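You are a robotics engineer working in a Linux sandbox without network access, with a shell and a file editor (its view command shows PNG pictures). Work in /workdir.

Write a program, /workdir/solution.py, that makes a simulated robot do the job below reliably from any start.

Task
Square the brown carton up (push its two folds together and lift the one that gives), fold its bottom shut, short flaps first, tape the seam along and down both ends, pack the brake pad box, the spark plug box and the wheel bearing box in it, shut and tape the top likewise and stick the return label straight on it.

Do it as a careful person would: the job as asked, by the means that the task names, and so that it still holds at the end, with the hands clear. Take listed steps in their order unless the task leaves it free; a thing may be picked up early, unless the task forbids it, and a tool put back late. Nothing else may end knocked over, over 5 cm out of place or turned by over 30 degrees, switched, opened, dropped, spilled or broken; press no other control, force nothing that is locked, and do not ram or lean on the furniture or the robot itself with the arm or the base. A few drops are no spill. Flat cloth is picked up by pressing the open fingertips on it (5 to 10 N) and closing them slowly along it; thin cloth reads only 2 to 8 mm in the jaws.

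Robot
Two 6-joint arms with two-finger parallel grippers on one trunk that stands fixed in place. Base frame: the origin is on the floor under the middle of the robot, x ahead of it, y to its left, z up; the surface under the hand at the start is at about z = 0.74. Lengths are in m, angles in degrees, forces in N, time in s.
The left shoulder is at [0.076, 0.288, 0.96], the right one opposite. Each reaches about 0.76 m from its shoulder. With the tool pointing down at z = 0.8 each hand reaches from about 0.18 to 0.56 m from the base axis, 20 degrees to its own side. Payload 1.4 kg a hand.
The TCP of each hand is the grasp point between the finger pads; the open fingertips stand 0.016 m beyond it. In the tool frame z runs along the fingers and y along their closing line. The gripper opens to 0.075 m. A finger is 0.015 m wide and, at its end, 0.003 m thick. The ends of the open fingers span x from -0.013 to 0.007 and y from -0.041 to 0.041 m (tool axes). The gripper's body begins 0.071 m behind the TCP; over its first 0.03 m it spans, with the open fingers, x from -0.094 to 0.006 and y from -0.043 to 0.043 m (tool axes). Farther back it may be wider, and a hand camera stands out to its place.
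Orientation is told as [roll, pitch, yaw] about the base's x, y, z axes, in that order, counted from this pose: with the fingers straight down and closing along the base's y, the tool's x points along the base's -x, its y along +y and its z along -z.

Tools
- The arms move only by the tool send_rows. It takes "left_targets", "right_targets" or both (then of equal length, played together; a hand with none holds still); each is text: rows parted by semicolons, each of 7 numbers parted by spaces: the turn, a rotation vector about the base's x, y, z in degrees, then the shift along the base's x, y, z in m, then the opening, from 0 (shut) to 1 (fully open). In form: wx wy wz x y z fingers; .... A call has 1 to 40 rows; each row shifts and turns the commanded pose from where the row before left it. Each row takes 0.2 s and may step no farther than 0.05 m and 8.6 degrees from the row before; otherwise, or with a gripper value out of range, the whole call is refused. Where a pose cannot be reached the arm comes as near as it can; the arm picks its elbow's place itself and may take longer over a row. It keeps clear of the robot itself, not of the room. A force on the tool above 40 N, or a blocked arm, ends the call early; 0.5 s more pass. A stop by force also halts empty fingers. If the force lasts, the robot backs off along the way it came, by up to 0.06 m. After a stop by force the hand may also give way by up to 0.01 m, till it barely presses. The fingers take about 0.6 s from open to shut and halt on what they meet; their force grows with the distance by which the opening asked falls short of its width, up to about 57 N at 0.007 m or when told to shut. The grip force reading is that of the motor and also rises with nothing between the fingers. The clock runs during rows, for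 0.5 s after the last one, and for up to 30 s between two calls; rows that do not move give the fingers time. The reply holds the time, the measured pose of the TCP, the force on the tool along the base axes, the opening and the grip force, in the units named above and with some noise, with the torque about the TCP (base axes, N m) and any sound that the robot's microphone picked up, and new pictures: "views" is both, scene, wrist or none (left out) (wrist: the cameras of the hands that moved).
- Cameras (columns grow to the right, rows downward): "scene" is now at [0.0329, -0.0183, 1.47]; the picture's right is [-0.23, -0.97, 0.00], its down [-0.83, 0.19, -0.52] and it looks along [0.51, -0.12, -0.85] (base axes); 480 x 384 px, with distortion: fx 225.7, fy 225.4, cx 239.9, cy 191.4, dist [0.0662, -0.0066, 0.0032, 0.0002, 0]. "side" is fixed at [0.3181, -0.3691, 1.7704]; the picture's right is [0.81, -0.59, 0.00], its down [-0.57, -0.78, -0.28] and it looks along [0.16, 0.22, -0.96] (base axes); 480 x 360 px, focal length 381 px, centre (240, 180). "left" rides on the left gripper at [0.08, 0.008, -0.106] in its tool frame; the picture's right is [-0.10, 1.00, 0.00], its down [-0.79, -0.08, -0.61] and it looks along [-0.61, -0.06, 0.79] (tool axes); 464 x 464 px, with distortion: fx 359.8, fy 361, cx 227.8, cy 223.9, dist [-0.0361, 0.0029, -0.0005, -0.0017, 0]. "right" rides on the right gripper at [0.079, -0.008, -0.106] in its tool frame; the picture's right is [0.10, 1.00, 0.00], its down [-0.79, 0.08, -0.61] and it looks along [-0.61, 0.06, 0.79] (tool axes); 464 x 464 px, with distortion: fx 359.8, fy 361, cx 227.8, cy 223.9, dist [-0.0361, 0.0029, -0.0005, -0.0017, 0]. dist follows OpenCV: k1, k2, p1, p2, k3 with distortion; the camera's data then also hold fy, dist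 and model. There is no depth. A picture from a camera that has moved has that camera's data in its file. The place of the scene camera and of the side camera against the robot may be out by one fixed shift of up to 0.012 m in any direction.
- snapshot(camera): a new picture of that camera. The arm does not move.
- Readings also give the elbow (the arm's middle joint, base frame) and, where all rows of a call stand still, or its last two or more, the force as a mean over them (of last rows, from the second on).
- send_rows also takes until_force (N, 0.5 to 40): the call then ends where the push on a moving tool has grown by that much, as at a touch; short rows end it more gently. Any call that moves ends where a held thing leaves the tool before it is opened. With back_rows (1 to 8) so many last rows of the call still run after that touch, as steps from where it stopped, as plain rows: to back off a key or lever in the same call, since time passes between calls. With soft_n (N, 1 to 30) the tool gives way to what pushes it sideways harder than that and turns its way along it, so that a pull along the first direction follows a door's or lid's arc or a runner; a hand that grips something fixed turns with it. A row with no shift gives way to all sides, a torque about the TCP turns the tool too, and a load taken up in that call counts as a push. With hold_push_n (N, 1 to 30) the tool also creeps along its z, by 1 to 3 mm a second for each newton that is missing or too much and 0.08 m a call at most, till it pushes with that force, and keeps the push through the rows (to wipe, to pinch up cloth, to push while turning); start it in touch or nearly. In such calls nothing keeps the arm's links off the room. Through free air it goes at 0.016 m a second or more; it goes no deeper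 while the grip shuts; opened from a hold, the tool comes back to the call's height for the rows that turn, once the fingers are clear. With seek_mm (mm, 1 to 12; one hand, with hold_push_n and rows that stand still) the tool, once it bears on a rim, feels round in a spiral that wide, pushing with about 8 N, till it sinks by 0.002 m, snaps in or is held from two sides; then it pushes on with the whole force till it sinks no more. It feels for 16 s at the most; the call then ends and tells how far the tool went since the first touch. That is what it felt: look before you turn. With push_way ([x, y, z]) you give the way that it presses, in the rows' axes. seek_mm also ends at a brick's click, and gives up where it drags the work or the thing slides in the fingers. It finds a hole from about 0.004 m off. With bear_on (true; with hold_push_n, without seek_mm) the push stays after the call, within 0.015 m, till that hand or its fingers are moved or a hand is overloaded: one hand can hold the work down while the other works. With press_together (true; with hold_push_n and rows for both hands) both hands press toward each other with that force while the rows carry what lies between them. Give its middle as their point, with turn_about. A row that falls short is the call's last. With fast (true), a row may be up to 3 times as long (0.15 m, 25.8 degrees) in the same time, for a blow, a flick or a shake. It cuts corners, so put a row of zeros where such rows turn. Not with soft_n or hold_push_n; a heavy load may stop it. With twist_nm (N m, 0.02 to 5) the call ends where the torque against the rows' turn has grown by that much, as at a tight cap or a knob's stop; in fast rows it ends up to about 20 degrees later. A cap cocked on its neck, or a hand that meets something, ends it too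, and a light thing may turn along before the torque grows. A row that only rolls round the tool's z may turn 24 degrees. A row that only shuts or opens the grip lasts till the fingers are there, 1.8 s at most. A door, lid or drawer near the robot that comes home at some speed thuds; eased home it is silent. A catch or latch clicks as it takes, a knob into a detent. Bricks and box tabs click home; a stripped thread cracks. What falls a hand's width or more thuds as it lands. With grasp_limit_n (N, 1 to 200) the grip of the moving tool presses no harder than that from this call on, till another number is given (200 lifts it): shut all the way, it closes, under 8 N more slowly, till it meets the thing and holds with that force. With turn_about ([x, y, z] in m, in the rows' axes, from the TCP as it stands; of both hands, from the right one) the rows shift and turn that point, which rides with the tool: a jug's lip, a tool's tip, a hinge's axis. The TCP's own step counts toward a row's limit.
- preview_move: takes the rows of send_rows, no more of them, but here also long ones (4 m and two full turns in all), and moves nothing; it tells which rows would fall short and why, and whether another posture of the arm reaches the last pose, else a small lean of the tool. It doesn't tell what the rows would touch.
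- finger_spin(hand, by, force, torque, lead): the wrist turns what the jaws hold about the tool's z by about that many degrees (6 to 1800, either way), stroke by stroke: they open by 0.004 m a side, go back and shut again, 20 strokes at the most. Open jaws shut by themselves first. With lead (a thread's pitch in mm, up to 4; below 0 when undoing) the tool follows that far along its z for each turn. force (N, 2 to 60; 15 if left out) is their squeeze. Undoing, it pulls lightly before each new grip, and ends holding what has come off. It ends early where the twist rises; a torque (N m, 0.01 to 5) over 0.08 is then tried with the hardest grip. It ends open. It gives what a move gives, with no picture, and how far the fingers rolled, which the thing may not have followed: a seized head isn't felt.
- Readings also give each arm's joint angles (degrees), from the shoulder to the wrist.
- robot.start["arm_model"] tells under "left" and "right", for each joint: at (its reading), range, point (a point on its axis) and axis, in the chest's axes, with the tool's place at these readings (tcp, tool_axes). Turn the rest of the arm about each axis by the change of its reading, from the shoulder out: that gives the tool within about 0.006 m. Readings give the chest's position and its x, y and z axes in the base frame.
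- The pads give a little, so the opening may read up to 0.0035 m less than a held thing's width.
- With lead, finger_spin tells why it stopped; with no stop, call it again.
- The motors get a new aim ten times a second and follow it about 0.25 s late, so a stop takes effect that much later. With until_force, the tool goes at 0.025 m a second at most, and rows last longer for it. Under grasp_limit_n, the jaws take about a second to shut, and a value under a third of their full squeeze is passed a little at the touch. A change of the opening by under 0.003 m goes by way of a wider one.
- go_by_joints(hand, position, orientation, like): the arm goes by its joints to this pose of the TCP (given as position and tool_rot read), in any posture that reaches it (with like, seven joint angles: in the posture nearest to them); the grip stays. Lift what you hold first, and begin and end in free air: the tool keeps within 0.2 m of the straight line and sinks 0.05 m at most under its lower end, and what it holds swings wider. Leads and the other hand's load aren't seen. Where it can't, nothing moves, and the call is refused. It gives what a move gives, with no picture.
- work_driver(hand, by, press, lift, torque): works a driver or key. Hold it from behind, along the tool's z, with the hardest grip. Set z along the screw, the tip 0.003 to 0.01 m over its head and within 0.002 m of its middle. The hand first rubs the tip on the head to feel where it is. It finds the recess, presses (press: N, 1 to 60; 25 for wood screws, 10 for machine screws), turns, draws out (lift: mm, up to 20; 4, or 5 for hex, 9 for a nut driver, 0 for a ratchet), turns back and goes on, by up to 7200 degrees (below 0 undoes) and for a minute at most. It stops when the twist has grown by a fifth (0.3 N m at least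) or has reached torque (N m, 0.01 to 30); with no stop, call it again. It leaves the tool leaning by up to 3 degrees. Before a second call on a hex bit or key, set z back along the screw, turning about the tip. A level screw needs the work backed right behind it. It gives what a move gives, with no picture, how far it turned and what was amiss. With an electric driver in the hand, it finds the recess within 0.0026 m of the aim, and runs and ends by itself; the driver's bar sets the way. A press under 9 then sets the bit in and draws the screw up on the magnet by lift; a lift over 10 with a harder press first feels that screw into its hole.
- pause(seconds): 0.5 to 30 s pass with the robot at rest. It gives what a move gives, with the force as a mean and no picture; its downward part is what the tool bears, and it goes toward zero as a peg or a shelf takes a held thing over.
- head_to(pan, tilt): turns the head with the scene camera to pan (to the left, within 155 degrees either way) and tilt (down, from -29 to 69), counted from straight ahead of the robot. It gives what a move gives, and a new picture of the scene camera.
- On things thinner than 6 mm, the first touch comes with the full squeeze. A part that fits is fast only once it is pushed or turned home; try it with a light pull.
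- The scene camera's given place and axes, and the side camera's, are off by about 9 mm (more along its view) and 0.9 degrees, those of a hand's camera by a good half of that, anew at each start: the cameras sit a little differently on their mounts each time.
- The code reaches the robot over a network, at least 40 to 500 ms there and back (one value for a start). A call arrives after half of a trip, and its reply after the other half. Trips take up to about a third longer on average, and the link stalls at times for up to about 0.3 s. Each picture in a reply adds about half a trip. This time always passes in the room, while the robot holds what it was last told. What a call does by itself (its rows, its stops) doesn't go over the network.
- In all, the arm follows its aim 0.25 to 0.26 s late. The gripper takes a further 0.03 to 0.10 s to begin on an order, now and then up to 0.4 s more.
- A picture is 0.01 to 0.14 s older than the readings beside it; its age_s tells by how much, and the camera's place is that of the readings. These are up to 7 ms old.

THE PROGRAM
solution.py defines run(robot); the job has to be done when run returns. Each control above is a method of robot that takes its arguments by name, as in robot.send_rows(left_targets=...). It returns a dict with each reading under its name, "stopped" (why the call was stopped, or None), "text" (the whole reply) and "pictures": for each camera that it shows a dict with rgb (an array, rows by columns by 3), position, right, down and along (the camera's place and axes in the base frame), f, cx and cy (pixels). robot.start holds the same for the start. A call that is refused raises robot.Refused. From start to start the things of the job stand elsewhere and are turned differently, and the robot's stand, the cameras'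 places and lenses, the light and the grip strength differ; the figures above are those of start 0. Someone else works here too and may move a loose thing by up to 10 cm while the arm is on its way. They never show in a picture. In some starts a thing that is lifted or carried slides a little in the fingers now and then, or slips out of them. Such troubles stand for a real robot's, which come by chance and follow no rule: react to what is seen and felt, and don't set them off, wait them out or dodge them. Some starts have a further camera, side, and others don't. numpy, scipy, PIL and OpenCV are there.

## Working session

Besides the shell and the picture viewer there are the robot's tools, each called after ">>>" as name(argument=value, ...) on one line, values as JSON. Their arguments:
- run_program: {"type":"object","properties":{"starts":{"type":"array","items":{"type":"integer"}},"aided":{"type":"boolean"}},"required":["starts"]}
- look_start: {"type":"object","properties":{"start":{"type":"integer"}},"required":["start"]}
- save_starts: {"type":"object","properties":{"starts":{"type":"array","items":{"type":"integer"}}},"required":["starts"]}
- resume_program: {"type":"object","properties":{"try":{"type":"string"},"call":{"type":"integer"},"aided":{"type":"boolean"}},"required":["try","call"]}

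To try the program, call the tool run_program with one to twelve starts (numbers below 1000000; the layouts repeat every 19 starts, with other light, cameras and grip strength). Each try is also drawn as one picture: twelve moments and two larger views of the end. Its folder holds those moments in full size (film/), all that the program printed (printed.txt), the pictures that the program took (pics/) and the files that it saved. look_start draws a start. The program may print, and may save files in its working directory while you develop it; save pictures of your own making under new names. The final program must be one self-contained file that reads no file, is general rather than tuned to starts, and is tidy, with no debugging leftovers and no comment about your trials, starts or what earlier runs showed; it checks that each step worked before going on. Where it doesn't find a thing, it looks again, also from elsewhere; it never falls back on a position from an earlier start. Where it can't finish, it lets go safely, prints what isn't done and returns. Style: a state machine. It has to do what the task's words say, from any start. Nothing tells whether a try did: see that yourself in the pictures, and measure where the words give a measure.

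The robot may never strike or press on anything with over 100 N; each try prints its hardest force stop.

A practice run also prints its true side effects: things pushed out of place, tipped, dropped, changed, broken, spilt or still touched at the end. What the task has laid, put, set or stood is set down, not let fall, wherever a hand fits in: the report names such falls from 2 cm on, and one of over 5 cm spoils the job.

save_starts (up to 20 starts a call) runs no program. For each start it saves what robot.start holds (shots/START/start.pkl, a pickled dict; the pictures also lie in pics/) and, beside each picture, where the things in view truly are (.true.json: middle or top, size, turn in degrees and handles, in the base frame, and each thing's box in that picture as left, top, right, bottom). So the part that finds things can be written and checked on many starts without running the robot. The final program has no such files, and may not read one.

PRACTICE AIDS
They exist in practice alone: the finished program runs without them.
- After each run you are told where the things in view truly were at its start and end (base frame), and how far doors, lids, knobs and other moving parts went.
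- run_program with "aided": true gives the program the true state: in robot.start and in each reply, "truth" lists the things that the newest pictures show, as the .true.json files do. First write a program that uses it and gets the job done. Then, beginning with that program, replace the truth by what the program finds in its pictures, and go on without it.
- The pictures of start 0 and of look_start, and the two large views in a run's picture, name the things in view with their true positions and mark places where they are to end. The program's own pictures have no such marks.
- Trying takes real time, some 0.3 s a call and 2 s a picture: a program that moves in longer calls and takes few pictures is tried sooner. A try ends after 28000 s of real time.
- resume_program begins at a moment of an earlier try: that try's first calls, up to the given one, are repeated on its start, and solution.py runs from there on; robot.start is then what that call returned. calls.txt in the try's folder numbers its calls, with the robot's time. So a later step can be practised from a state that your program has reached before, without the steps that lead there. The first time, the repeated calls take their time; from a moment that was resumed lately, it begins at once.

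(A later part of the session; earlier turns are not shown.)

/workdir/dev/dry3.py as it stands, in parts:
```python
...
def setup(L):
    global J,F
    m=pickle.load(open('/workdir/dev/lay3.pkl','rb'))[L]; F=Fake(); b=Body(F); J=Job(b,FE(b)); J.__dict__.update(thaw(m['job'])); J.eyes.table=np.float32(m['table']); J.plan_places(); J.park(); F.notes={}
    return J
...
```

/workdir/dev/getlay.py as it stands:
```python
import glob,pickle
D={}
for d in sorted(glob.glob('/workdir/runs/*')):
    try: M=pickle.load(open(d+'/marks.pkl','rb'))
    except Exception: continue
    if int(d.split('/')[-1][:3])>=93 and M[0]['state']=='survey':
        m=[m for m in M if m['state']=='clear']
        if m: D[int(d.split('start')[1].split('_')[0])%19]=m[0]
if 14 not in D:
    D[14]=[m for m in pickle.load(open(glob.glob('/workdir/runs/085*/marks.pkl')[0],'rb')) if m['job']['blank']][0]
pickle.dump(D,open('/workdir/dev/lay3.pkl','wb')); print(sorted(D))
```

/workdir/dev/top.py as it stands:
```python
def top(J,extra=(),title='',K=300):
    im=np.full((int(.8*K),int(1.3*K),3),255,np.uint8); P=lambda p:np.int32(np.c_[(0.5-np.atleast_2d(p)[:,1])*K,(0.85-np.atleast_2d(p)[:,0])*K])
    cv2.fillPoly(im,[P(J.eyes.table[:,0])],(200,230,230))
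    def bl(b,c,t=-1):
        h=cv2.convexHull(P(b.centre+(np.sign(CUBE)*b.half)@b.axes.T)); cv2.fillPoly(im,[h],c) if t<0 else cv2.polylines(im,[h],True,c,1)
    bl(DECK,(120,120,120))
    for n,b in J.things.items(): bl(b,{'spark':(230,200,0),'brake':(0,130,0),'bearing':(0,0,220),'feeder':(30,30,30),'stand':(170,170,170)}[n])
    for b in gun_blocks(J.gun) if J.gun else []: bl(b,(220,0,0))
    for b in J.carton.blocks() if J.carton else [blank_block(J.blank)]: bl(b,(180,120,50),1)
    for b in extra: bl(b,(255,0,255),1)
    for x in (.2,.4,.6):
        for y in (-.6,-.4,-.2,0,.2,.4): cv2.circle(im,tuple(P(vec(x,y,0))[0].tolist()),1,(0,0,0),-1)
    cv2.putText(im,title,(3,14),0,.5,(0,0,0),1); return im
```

>>> run_program(starts=[4,6,8,9,14,15,17,18], aided=true)

```text
start 4: the program ran to its end; ended at 86 s after 42 calls; force stops 0; side effects: none; picture: runs/099_start4/film.png
truly, at the start (base frame, m): brown carton middle [0.366, -0.155, 0.742], turned -63.0 degrees; brake pad box middle [0.253, 0.168, 0.757], turned 168.0 degrees; brown carton inside top [0.327, -0.175, 0.828], turned -63.0 degrees; spark plug box middle [0.25, 0.041, 0.753], turned 7.0 degrees; wheel bearing box middle [0.393, 0.299, 0.752], turned -56.0 degrees; return label middle [0.388, 0.151, 0.815], turned -119.0 degrees; brown carton left wall middle [0.35, -0.123, 0.749], turned to 2.0 degrees (shut 90.0, open 0.0); brown carton left bottom flap middle [0.27, -0.164, 0.749], turned to 0.0 degrees (shut 90.0, open 0.0); brown carton front bottom flap middle [0.283, -0.197, 0.742], turned to 0.0 degrees (shut 90.0, open 0.0); brown carton left top flap middle [0.43, -0.082, 0.749], turned to 0.0 degrees (shut 90.0, open 0.0); brown carton front top flap middle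 [0.45, -0.112, 0.742], turned to 0.0 degrees (shut 90.0, open 0.0); label feeder middle [0.411, 0.138, 0.777], turned -119.0 degrees; brown carton back wall middle [0.444, -0.306, 0.752], turned to 178.0 degrees (shut 90.0, open 0.0); brown carton back bottom flap middle [0.36, -0.349, 0.752], turned to 0.0 degrees (shut 90.0, open 0.0); brown carton back top flap middle [0.527, -0.263, 0.752], turned to 0.0 degrees (shut 90.0, open 0.0)
truly, at the end (base frame, m): brown carton middle [0.366, -0.155, 0.742], turned -63.0 degrees; brake pad box middle [0.253, 0.168, 0.757], turned 168.0 degrees; brown carton inside top [0.327, -0.175, 0.828], turned -63.0 degrees; spark plug box middle [0.25, 0.041, 0.753], turned 7.0 degrees; wheel bearing box middle [0.393, 0.299, 0.752], turned -56.0 degrees; return label middle [0.388, 0.151, 0.815], turned -119.0 degrees; red tape gun middle [0.395, -0.55, 0.769], turned -2.0 degrees; brown carton back bottom flap middle [0.36, -0.349, 0.752], turned to 0.0 degrees (shut 90.0, open 0.0); brown carton back wall middle [0.444, -0.306, 0.752], turned to 178.0 degrees (shut 90.0, open 0.0)
truly, parts that move: brown carton left wall turns from 90 (shut) to 0 (open) degrees: 2 at the start, 2 to 2 on the way, 2 at the end; brown carton left bottom flap turns from 90 (shut) to 0 (open) degrees: 0 at the start, 0 to 0 on the way, 0 at the end; brown carton front bottom flap turns from 90 (shut) to 0 (open) degrees: 0 at the start, 0 to 0 on the way, 0 at the end; brown carton left top flap turns from 90 (shut) to 0 (open) degrees: 0 at the start, 0 to 0 on the way, 0 at the end; brown carton front top flap turns from 90 (shut) to 0 (open) degrees: 0 at the start, 0 to 0 on the way, 0 at the end; brown carton back wall turns from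 90 (shut) to 0 (open) degrees: 178 at the start, 178 to 178 on the way, 178 at the end; brown carton back bottom flap turns from 90 (shut) to 0 (open) degrees: 0 at the start, 0 to 0 on the way, 0 at the end; brown carton back top flap turns from 90 (shut) to 0 (open) degrees: 0 at the start, 0 to 0 on the way, 0 at the end
## 0 survey
   calibrated 16 1.0 1.4 0
   vs|feeder [-5 -6] -1|spark [-4 -2] -3|brake [-1 -4] 2|bearing [-3 -9] 1|gun [-8 -1] -0|blank [-6 -3] -0
## 42 clear

start 6: the program ran to its end; ended at 77 s after 42 calls; force stops 0; side effects: none; picture: runs/099_start6/film.png
truly, at the start (base frame, m): brown carton middle [0.46, -0.11, 0.742], turned -90.0 degrees; brake pad box middle [0.331, 0.242, 0.757], turned -91.0 degrees; brown carton inside top [0.415, -0.11, 0.828], turned -90.0 degrees; spark plug box middle [0.457, 0.072, 0.753], turned 173.0 degrees; wheel bearing box middle [0.469, 0.172, 0.752], turned 96.0 degrees; return label middle [0.585, 0.14, 0.815], turned -90.0 degrees; brown carton left bottom flap middle [0.37, -0.075, 0.749], turned to 0.0 degrees (shut 90.0, open 0.0); brown carton front bottom flap middle [0.366, -0.11, 0.742], turned to 0.0 degrees (shut 90.0, open 0.0); brown carton left wall middle [0.46, -0.075, 0.749], turned to 2.0 degrees (shut 90.0, open 0.0); brown carton back bottom flap middle [0.366, -0.28, 0.752], turned to 0.0 degrees (shut 90.0, open 0.0); brown carton back wall middle [0.46, -0.28, 0.752], turned to 178.0 degrees (shut 90.0, open 0.0); brown carton left top flap middle [0.55, -0.075, 0.749], turned to 0.0 degrees (shut 90.0, open 0.0); brown carton front top flap middle [0.554, -0.11, 0.742], turned to 0.0 degrees (shut 90.0, open 0.0); brown carton back top flap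 middle [0.554, -0.28, 0.752], turned to 0.0 degrees (shut 90.0, open 0.0)
truly, at the end (base frame, m): brown carton middle [0.46, -0.11, 0.742], turned -90.0 degrees; brake pad box middle [0.331, 0.242, 0.757], turned -91.0 degrees; brown carton inside top [0.415, -0.11, 0.828], turned -90.0 degrees; spark plug box middle [0.457, 0.072, 0.753], turned 173.0 degrees; wheel bearing box middle [0.469, 0.172, 0.752], turned 96.0 degrees; return label middle [0.585, 0.14, 0.815], turned -90.0 degrees; brown carton right bottom flap middle [0.37, -0.315, 0.745], turned to -0.0 degrees (shut 90.0, open 0.0); red tape gun middle [0.484, -0.531, 0.769], turned 10.0 degrees; brown carton back bottom flap middle [0.366, -0.28, 0.752], turned to 0.0 degrees (shut 90.0, open 0.0)
truly, parts that move: brown carton left bottom flap turns from 90 (shut) to 0 (open) degrees: 0 at the start, 0 to 0 on the way, 0 at the end; brown carton front bottom flap turns from 90 (shut) to 0 (open) degrees: 0 at the start, 0 to 0 on the way, 0 at the end; brown carton left wall turns from 90 (shut) to 0 (open) degrees: 2 at the start, 2 to 2 on the way, 2 at the end; brown carton back bottom flap turns from 90 (shut) to 0 (open) degrees: 0 at the start, 0 to 0 on the way, 0 at the end; brown carton back wall turns from 90 (shut) to 0 (open) degrees: 178 at the start, 178 to 178 on the way, 178 at the end; brown carton left top flap turns from 90 (shut) to 0 (open) degrees: 0 at the start, 0 to 0 on the way, 0 at the end; brown carton front top flap turns from 90 (shut) to 0 (open) degrees: 0 at the start, 0 to 0 on the way, 0 at the end; brown carton back top flap turns from 90 (shut) to 0 (open) degrees: 0 at the start, 0 to 0 on the way, 0 at the end
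## 0 survey
   calibrated 16 1.0 1.5 0
   vs|spark [ 0 -6] -4|brake [ 5 -5] -5|bearing [ 3 -8] 0|gun [-10  -3] -1|blank [-3 -6] -0
## 42 clear

start 8: the program ran to its end; ended at 81 s after 42 calls; force stops 0; side effects: none; picture: runs/099_start8/film.png
truly, at the start (base frame, m): brown carton middle [0.458, -0.1, 0.742], turned -86.0 degrees; brake pad box middle [0.36, 0.302, 0.757], turned 61.0 degrees; brown carton inside top [0.414, -0.104, 0.828], turned -86.0 degrees; spark plug box middle [0.486, 0.095, 0.753], turned 81.0 degrees; wheel bearing box middle [0.501, 0.352, 0.752], turned -76.0 degrees; return label middle [0.609, 0.167, 0.815], turned -84.0 degrees; brown carton left bottom flap middle [0.366, -0.072, 0.749], turned to 0.0 degrees (shut 90.0, open 0.0); brown carton front bottom flap middle [0.365, -0.107, 0.742], turned to 0.0 degrees (shut 90.0, open 0.0); brown carton left wall middle [0.456, -0.065, 0.749], turned to 2.0 degrees (shut 90.0, open 0.0); brown carton back bottom flap middle [0.377, -0.277, 0.752], turned to 0.0 degrees (shut 90.0, open 0.0); brown carton back wall middle [0.471, -0.27, 0.752], turned to 178.0 degrees (shut 90.0, open 0.0); brown carton left top flap middle [0.545, -0.059, 0.749], turned to 0.0 degrees (shut 90.0, open 0.0); brown carton front top flap middle [0.552, -0.093, 0.742], turned to 0.0 degrees (shut 90.0, open 0.0); label feeder middle [0.635, 0.17, 0.777], turned -84.0 degrees; brown carton back top flap middle [0.564, -0.263, 0.752], turned to 0.0 degrees (shut 90.0, open 0.0)
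truly, at the end (base frame, m): brown carton middle [0.458, -0.1, 0.742], turned -86.0 degrees; brake pad box middle [0.36, 0.302, 0.757], turned 61.0 degrees; brown carton inside top [0.414, -0.104, 0.828], turned -86.0 degrees; spark plug box middle [0.486, 0.095, 0.753], turned 81.0 degrees; wheel bearing box middle [0.501, 0.352, 0.752], turned -76.0 degrees; return label middle [0.609, 0.167, 0.815], turned -84.0 degrees
truly, parts that move: brown carton left bottom flap turns from 90 (shut) to 0 (open) degrees: 0 at the start, 0 to 0 on the way, 0 at the end; brown carton front bottom flap turns from 90 (shut) to 0 (open) degrees: 0 at the start, 0 to 0 on the way, 0 at the end; brown carton left wall turns from 90 (shut) to 0 (open) degrees: 2 at the start, 2 to 2 on the way, 2 at the end; brown carton back bottom flap turns from 90 (shut) to 0 (open) degrees: 0 at the start, 0 to 0 on the way, 0 at the end; brown carton back wall turns from 90 (shut) to 0 (open) degrees: 178 at the start, 178 to 178 on the way, 178 at the end; brown carton left top flap turns from 90 (shut) to 0 (open) degrees: 0 at the start, 0 to 0 on the way, 0 at the end; brown carton front top flap turns from 90 (shut) to 0 (open) degrees: 0 at the start, 0 to 0 on the way, 0 at the end; brown carton back top flap turns from 90 (shut) to 0 (open) degrees: 0 at the start, 0 to 0 on the way, 0 at the end
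## 0 survey
   calibrated 15 1.0 4.9 0
   vs|feeder [-5 12] 1|spark [0 9] 0|brake [-3  5] -1|bearing [-6  8] 3|blank [ 5 12] 2
## 42 clear

start 9: the program ran to its end; ended at 99 s after 42 calls; force stops 0; side effects: none; picture: runs/099_start9/film.png
truly, at the start (base frame, m): brown carton middle [0.381, -0.05, 0.742], turned -73.0 degrees; brake pad box middle [0.359, 0.217, 0.757], turned 103.0 degrees; brown carton inside top [0.339, -0.063, 0.828], turned -73.0 degrees; spark plug box middle [0.482, 0.168, 0.753], turned -20.0 degrees; wheel bearing box middle [0.496, 0.33, 0.752], turned 87.0 degrees; return label middle [0.624, 0.158, 0.815], turned -75.0 degrees; brown carton left bottom flap middle [0.285, -0.042, 0.749], turned to 0.0 degrees (shut 90.0, open 0.0); brown carton front bottom flap middle [0.291, -0.077, 0.742], turned to 0.0 degrees (shut 90.0, open 0.0); brown carton left wall middle [0.371, -0.016, 0.749], turned to 2.0 degrees (shut 90.0, open 0.0); brown carton back bottom flap middle [0.341, -0.24, 0.752], turned to 0.0 degrees (shut 90.0, open 0.0); brown carton left top flap middle [0.457, 0.01, 0.749], turned to 0.0 degrees (shut 90.0, open 0.0); brown carton front top flap middle [0.471, -0.022, 0.742], turned to 0.0 degrees (shut 90.0, open 0.0); brown carton back wall middle [0.431, -0.212, 0.752], turned to 178.0 degrees (shut 90.0, open 0.0); brown carton back top flap middle [0.52, -0.185, 0.752], turned to 0.0 degrees (shut 90.0, open 0.0); label feeder middle [0.649, 0.165, 0.777], turned -75.0 degrees
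truly, at the end (base frame, m): brown carton middle [0.381, -0.05, 0.742], turned -73.0 degrees; brake pad box middle [0.359, 0.217, 0.757], turned 103.0 degrees; brown carton inside top [0.339, -0.063, 0.828], turned -73.0 degrees; spark plug box middle [0.482, 0.168, 0.753], turned -20.0 degrees; wheel bearing box middle [0.496, 0.33, 0.752], turned 87.0 degrees; return label middle [0.624, 0.158, 0.815], turned -75.0 degrees; brown carton right bottom flap middle [0.355, -0.272, 0.745], turned to -0.0 degrees (shut 90.0, open 0.0); brown carton back bottom flap middle [0.341, -0.24, 0.752], turned to 0.0 degrees (shut 90.0, open 0.0); red tape gun middle [0.507, -0.434, 0.769], turned 26.0 degrees
truly, parts that move: brown carton left bottom flap turns from 90 (shut) to 0 (open) degrees: 0 at the start, 0 to 0 on the way, 0 at the end; brown carton front bottom flap turns from 90 (shut) to 0 (open) degrees: 0 at the start, 0 to 0 on the way, 0 at the end; brown carton left wall turns from 90 (shut) to 0 (open) degrees: 2 at the start, 2 to 2 on the way, 2 at the end; brown carton back bottom flap turns from 90 (shut) to 0 (open) degrees: 0 at the start, 0 to 0 on the way, 0 at the end; brown carton left top flap turns from 90 (shut) to 0 (open) degrees: 0 at the start, 0 to 0 on the way, 0 at the end; brown carton front top flap turns from 90 (shut) to 0 (open) degrees: 0 at the start, 0 to 0 on the way, 0 at the end; brown carton back wall turns from 90 (shut) to 0 (open) degrees: 178 at the start, 178 to 178 on the way, 178 at the end; brown carton back top flap turns from 90 (shut) to 0 (open) degrees: 0 at the start, 0 to 0 on the way, 0 at the end
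## 0 survey
   calibrated 16 0.87 1.6 0
   vs|feeder [ -8 -14] -0|spark [ -3 -13] 0|brake [ -4 -11] 2|bearing [  0 -15] 1|gun [-7 -3] 0|blank [-5 -9] 1
## 42 clear

start 14: the program ran to its end; ended at 80 s after 42 calls; force stops 0; side effects: none; picture: runs/099_start14/film.png
truly, at the start (base frame, m): brown carton middle [0.46, -0.06, 0.742], turned -90.0 degrees; brake pad box middle [0.321, 0.267, 0.757], turned -93.0 degrees; brown carton inside top [0.415, -0.06, 0.828], turned -90.0 degrees; spark plug box middle [0.365, 0.119, 0.753], turned -65.0 degrees; wheel bearing box middle [0.545, 0.323, 0.752], turned 61.0 degrees; return label middle [0.585, 0.19, 0.815], turned -90.0 degrees; brown carton front bottom flap middle [0.366, -0.06, 0.742], turned to 0.0 degrees (shut 90.0, open 0.0); brown carton left bottom flap middle [0.37, -0.025, 0.749], turned to 0.0 degrees (shut 90.0, open 0.0); brown carton back bottom flap middle [0.366, -0.23, 0.752], turned to 0.0 degrees (shut 90.0, open 0.0); brown carton left wall middle [0.46, -0.025, 0.749], turned to 2.0 degrees (shut 90.0, open 0.0); brown carton back wall middle [0.46, -0.23, 0.752], turned to 178.0 degrees (shut 90.0, open 0.0); brown carton left top flap middle [0.55, -0.025, 0.749], turned to 0.0 degrees (shut 90.0, open 0.0); brown carton front top flap middle [0.554, -0.06, 0.742], turned to 0.0 degrees (shut 90.0, open 0.0); label feeder middle [0.611, 0.19, 0.777], turned -90.0 degrees; brown carton back top flap middle [0.554, -0.23, 0.752], turned to 0.0 degrees (shut 90.0, open 0.0)
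truly, at the end (base frame, m): brown carton middle [0.46, -0.06, 0.742], turned -90.0 degrees; brake pad box middle [0.321, 0.267, 0.757], turned -93.0 degrees; brown carton inside top [0.415, -0.06, 0.828], turned -90.0 degrees; spark plug box middle [0.365, 0.119, 0.753], turned -65.0 degrees; wheel bearing box middle [0.545, 0.323, 0.752], turned 61.0 degrees; return label middle [0.585, 0.19, 0.815], turned -90.0 degrees; red tape gun middle [0.484, -0.481, 0.769], turned 10.0 degrees
truly, parts that move: brown carton front bottom flap turns from 90 (shut) to 0 (open) degrees: 0 at the start, 0 to 0 on the way, 0 at the end; brown carton left bottom flap turns from 90 (shut) to 0 (open) degrees: 0 at the start, 0 to 0 on the way, 0 at the end; brown carton back bottom flap turns from 90 (shut) to 0 (open) degrees: 0 at the start, 0 to 0 on the way, 0 at the end; brown carton left wall turns from 90 (shut) to 0 (open) degrees: 2 at the start, 2 to 2 on the way, 2 at the end; brown carton back wall turns from 90 (shut) to 0 (open) degrees: 178 at the start, 178 to 178 on the way, 178 at the end; brown carton left top flap turns from 90 (shut) to 0 (open) degrees: 0 at the start, 0 to 0 on the way, 0 at the end; brown carton front top flap turns from 90 (shut) to 0 (open) degrees: 0 at the start, 0 to 0 on the way, 0 at the end; brown carton back top flap turns from 90 (shut) to 0 (open) degrees: 0 at the start, 0 to 0 on the way, 0 at the end
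## 0 survey
   calibrated 16 1.0 1.4 0
   vs|feeder [  7 -16] -1|spark [ 8 -8] -0|brake [12 -8] -8|bearing [ 13 -16] -3|gun [-6 -8] -2|blank [  3 -11] -1
## 42 clear

start 15: the program ran to its end; ended at 74 s after 42 calls; force stops 0; side effects: none; picture: runs/099_start15/film.png
truly, at the start (base frame, m): brown carton middle [0.536, -0.175, 0.742], turned -102.0 degrees; brake pad box middle [0.536, 0.193, 0.757], turned 5.0 degrees; brown carton inside top [0.492, -0.166, 0.828], turned -102.0 degrees; spark plug box middle [0.423, 0.07, 0.753], turned -63.0 degrees; wheel bearing box middle [0.332, 0.056, 0.752], turned -83.0 degrees; return label middle [0.539, 0.075, 0.815], turned -103.0 degrees; brown carton front bottom flap middle [0.444, -0.157, 0.742], turned to 0.0 degrees (shut 90.0, open 0.0); brown carton left bottom flap middle [0.455, -0.123, 0.749], turned to 0.0 degrees (shut 90.0, open 0.0); brown carton back bottom flap middle [0.41, -0.323, 0.752], turned to 0.0 degrees (shut 90.0, open 0.0); brown carton left wall middle [0.543, -0.141, 0.749], turned to 2.0 degrees (shut 90.0, open 0.0); brown carton right bottom flap middle [0.407, -0.358, 0.745], turned to -0.0 degrees (shut 90.0, open 0.0); brown carton back wall middle [0.502, -0.342, 0.752], turned to 178.0 degrees (shut 90.0, open 0.0); label feeder middle [0.565, 0.07, 0.777], turned -103.0 degrees; brown carton left top flap middle [0.631, -0.159, 0.749], turned to 0.0 degrees (shut 90.0, open 0.0); brown carton front top flap middle [0.628, -0.194, 0.742], turned to 0.0 degrees (shut 90.0, open 0.0); brown carton back top flap middle [0.594, -0.361, 0.752], turned to 0.0 degrees (shut 90.0, open 0.0)
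truly, at the end (base frame, m): brown carton middle [0.536, -0.175, 0.742], turned -102.0 degrees; brake pad box middle [0.536, 0.193, 0.757], turned 5.0 degrees; brown carton inside top [0.492, -0.166, 0.828], turned -102.0 degrees; spark plug box middle [0.423, 0.07, 0.753], turned -63.0 degrees; wheel bearing box middle [0.332, 0.056, 0.752], turned -83.0 degrees; return label middle [0.539, 0.075, 0.815], turned -103.0 degrees; brown carton right bottom flap middle [0.407, -0.358, 0.745], turned to -0.0 degrees (shut 90.0, open 0.0); brown carton back bottom flap middle [0.41, -0.323, 0.752], turned to 0.0 degrees (shut 90.0, open 0.0); brown carton right wall middle [0.495, -0.376, 0.745], turned to 2.0 degrees (shut 90.0, open 0.0); red tape gun middle [0.528, -0.596, 0.769], turned 14.0 degrees
truly, parts that move: brown carton front bottom flap turns from 90 (shut) to 0 (open) degrees: 0 at the start, 0 to 0 on the way, 0 at the end; brown carton left bottom flap turns from 90 (shut) to 0 (open) degrees: 0 at the start, 0 to 0 on the way, 0 at the end; brown carton back bottom flap turns from 90 (shut) to 0 (open) degrees: 0 at the start, 0 to 0 on the way, 0 at the end; brown carton left wall turns from 90 (shut) to 0 (open) degrees: 2 at the start, 2 to 2 on the way, 2 at the end; brown carton right bottom flap turns from 90 (shut) to 0 (open) degrees: -0 at the start, -0 to -0 on the way, -0 at the end; brown carton back wall turns from 90 (shut) to 0 (open) degrees: 178 at the start, 178 to 178 on the way, 178 at the end; brown carton left top flap turns from 90 (shut) to 0 (open) degrees: 0 at the start, 0 to 0 on the way, 0 at the end; brown carton front top flap turns from 90 (shut) to 0 (open) degrees: 0 at the start, 0 to 0 on the way, 0 at the end
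## 0 survey
   calibrated 16 1.0 1.5 0
   vs|feeder [-8 -2] -1|spark [-5  0] 2|brake [-6  0] 4|bearing [-4  2] 0|gun [-14  -1] -0|blank [-11  -2] 0
## 42 clear

start 17: the program ran to its end; ended at 96 s after 42 calls; force stops 0; side effects: none; picture: runs/099_start17/film.png
truly, at the start (base frame, m): brown carton middle [0.488, -0.094, 0.742], turned -66.0 degrees; brake pad box middle [0.383, 0.123, 0.757], turned -165.0 degrees; brown carton inside top [0.447, -0.112, 0.828], turned -66.0 degrees; spark plug box middle [0.53, 0.113, 0.753], turned -162.0 degrees; wheel bearing box middle [0.53, 0.222, 0.752], turned -80.0 degrees; return label middle [0.655, 0.195, 0.815], turned -102.0 degrees; brown carton left bottom flap middle [0.391, -0.099, 0.749], turned to 0.0 degrees (shut 90.0, open 0.0); brown carton front bottom flap middle [0.402, -0.133, 0.742], turned to 0.0 degrees (shut 90.0, open 0.0); brown carton left wall middle [0.473, -0.062, 0.749], turned to 2.0 degrees (shut 90.0, open 0.0); brown carton back bottom flap middle [0.472, -0.287, 0.752], turned to 0.0 degrees (shut 90.0, open 0.0); brown carton left top flap middle [0.555, -0.025, 0.749], turned to 0.0 degrees (shut 90.0, open 0.0); brown carton back wall middle [0.557, -0.249, 0.752], turned to 178.0 degrees (shut 90.0, open 0.0); brown carton front top flap middle [0.573, -0.056, 0.742], turned to 0.0 degrees (shut 90.0, open 0.0); brown carton back top flap middle [0.643, -0.211, 0.752], turned to 0.0 degrees (shut 90.0, open 0.0)
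truly, at the end (base frame, m): brown carton middle [0.488, -0.094, 0.742], turned -66.0 degrees; brake pad box middle [0.383, 0.123, 0.757], turned -165.0 degrees; brown carton inside top [0.447, -0.112, 0.828], turned -66.0 degrees; spark plug box middle [0.53, 0.113, 0.753], turned -162.0 degrees; wheel bearing box middle [0.53, 0.222, 0.752], turned -80.0 degrees; return label middle [0.655, 0.195, 0.815], turned -102.0 degrees
truly, parts that move: brown carton left bottom flap turns from 90 (shut) to 0 (open) degrees: 0 at the start, 0 to 0 on the way, 0 at the end; brown carton front bottom flap turns from 90 (shut) to 0 (open) degrees: 0 at the start, 0 to 0 on the way, 0 at the end; brown carton left wall turns from 90 (shut) to 0 (open) degrees: 2 at the start, 2 to 2 on the way, 2 at the end; brown carton back bottom flap turns from 90 (shut) to 0 (open) degrees: 0 at the start, 0 to 0 on the way, 0 at the end; brown carton left top flap turns from 90 (shut) to 0 (open) degrees: 0 at the start, 0 to 0 on the way, 0 at the end; brown carton back wall turns from 90 (shut) to 0 (open) degrees: 178 at the start, 178 to 178 on the way, 178 at the end; brown carton front top flap turns from 90 (shut) to 0 (open) degrees: 0 at the start, 0 to 0 on the way, 0 at the end; brown carton back top flap turns from 90 (shut) to 0 (open) degrees: 0 at the start, 0 to 0 on the way, 0 at the end
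## 0 survey
   calibrated 16 1.0 1.4 0
   vs|spark [-1  0] 6|brake [ 5 -1] 0|bearing [ 2 -1] 2|blank [2 1] 1
## 42 clear

start 18: the program ran to its end; ended at 80 s after 42 calls; force stops 0; side effects: none; picture: runs/099_start18/film.png
truly, at the start (base frame, m): brown carton middle [0.463, -0.12, 0.742], turned -85.0 degrees; brake pad box middle [0.399, 0.042, 0.757], turned 2.0 degrees; brown carton inside top [0.418, -0.124, 0.828], turned -85.0 degrees; spark plug box middle [0.508, 0.119, 0.753], turned -89.0 degrees; wheel bearing box middle [0.5, 0.222, 0.752], turned 119.0 degrees; return label middle [0.592, 0.144, 0.815], turned -93.0 degrees; brown carton left bottom flap middle [0.37, -0.093, 0.749], turned to 0.0 degrees (shut 90.0, open 0.0); brown carton front bottom flap middle [0.369, -0.128, 0.742], turned to 0.0 degrees (shut 90.0, open 0.0); label feeder middle [0.618, 0.142, 0.777], turned -93.0 degrees; brown carton left wall middle [0.46, -0.085, 0.749], turned to 2.0 degrees (shut 90.0, open 0.0); brown carton back bottom flap middle [0.384, -0.298, 0.752], turned to 0.0 degrees (shut 90.0, open 0.0); brown carton left top flap middle [0.549, -0.078, 0.749], turned to 0.0 degrees (shut 90.0, open 0.0); brown carton back wall middle [0.477, -0.289, 0.752], turned to 178.0 degrees (shut 90.0, open 0.0); brown carton front top flap middle [0.556, -0.112, 0.742], turned to 0.0 degrees (shut 90.0, open 0.0); brown carton back top flap middle [0.571, -0.281, 0.752], turned to 0.0 degrees (shut 90.0, open 0.0)
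truly, at the end (base frame, m): brown carton middle [0.463, -0.12, 0.742], turned -85.0 degrees; brake pad box middle [0.399, 0.042, 0.757], turned 2.0 degrees; brown carton inside top [0.418, -0.124, 0.828], turned -85.0 degrees; spark plug box middle [0.508, 0.119, 0.753], turned -89.0 degrees; wheel bearing box middle [0.5, 0.222, 0.752], turned 119.0 degrees; return label middle [0.592, 0.144, 0.815], turned -93.0 degrees; brown carton back bottom flap middle [0.384, -0.298, 0.752], turned to 0.0 degrees (shut 90.0, open 0.0)
truly, parts that move: brown carton left bottom flap turns from 90 (shut) to 0 (open) degrees: 0 at the start, 0 to 0 on the way, 0 at the end; brown carton front bottom flap turns from 90 (shut) to 0 (open) degrees: 0 at the start, 0 to 0 on the way, 0 at the end; brown carton left wall turns from 90 (shut) to 0 (open) degrees: 2 at the start, 2 to 2 on the way, 2 at the end; brown carton back bottom flap turns from 90 (shut) to 0 (open) degrees: 0 at the start, 0 to 0 on the way, 0 at the end; brown carton left top flap turns from 90 (shut) to 0 (open) degrees: 0 at the start, 0 to 0 on the way, 0 at the end; brown carton back wall turns from 90 (shut) to 0 (open) degrees: 178 at the start, 178 to 178 on the way, 178 at the end; brown carton front top flap turns from 90 (shut) to 0 (open) degrees: 0 at the start, 0 to 0 on the way, 0 at the end; brown carton back top flap turns from 90 (shut) to 0 (open) degrees: 0 at the start, 0 to 0 on the way, 0 at the end
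## 0 survey
   calibrated 16 1.0 4.1 0
   vs|feeder [-3  5] 1|spark [2 6] -3|brake [2 5] 2|bearing [-1  3] 1|blank [1 5] 1
## 42 clear
```

```bash
cd /workdir && python3 dev/getlay.py && cat > /tmp/t.py <<'E'
import sys
exec(open('/workdir/dev/dry3.py').read()); exec(open('/workdir/dev/top.py').read())
ims=[]
for L in range(19):
    J=setup(L); ims.append(top(J,title='%d wx %.2f'%(L,J.work_x),K=260))
ims.append(ims[-1]*0)
cv2.imwrite('/workdir/v/a.png',np.vstack([np.hstack(ims[i:i+4]) for i in range(0,20,4)])[:,:,::-1])
E
OMP_NUM_THREADS=1 python3 /tmp/t.py
```

```text
[0, 1, 2, 3, 4, 5, 6, 7, 8, 9, 10, 11, 12, 13, 14, 15, 16, 17, 18]
```

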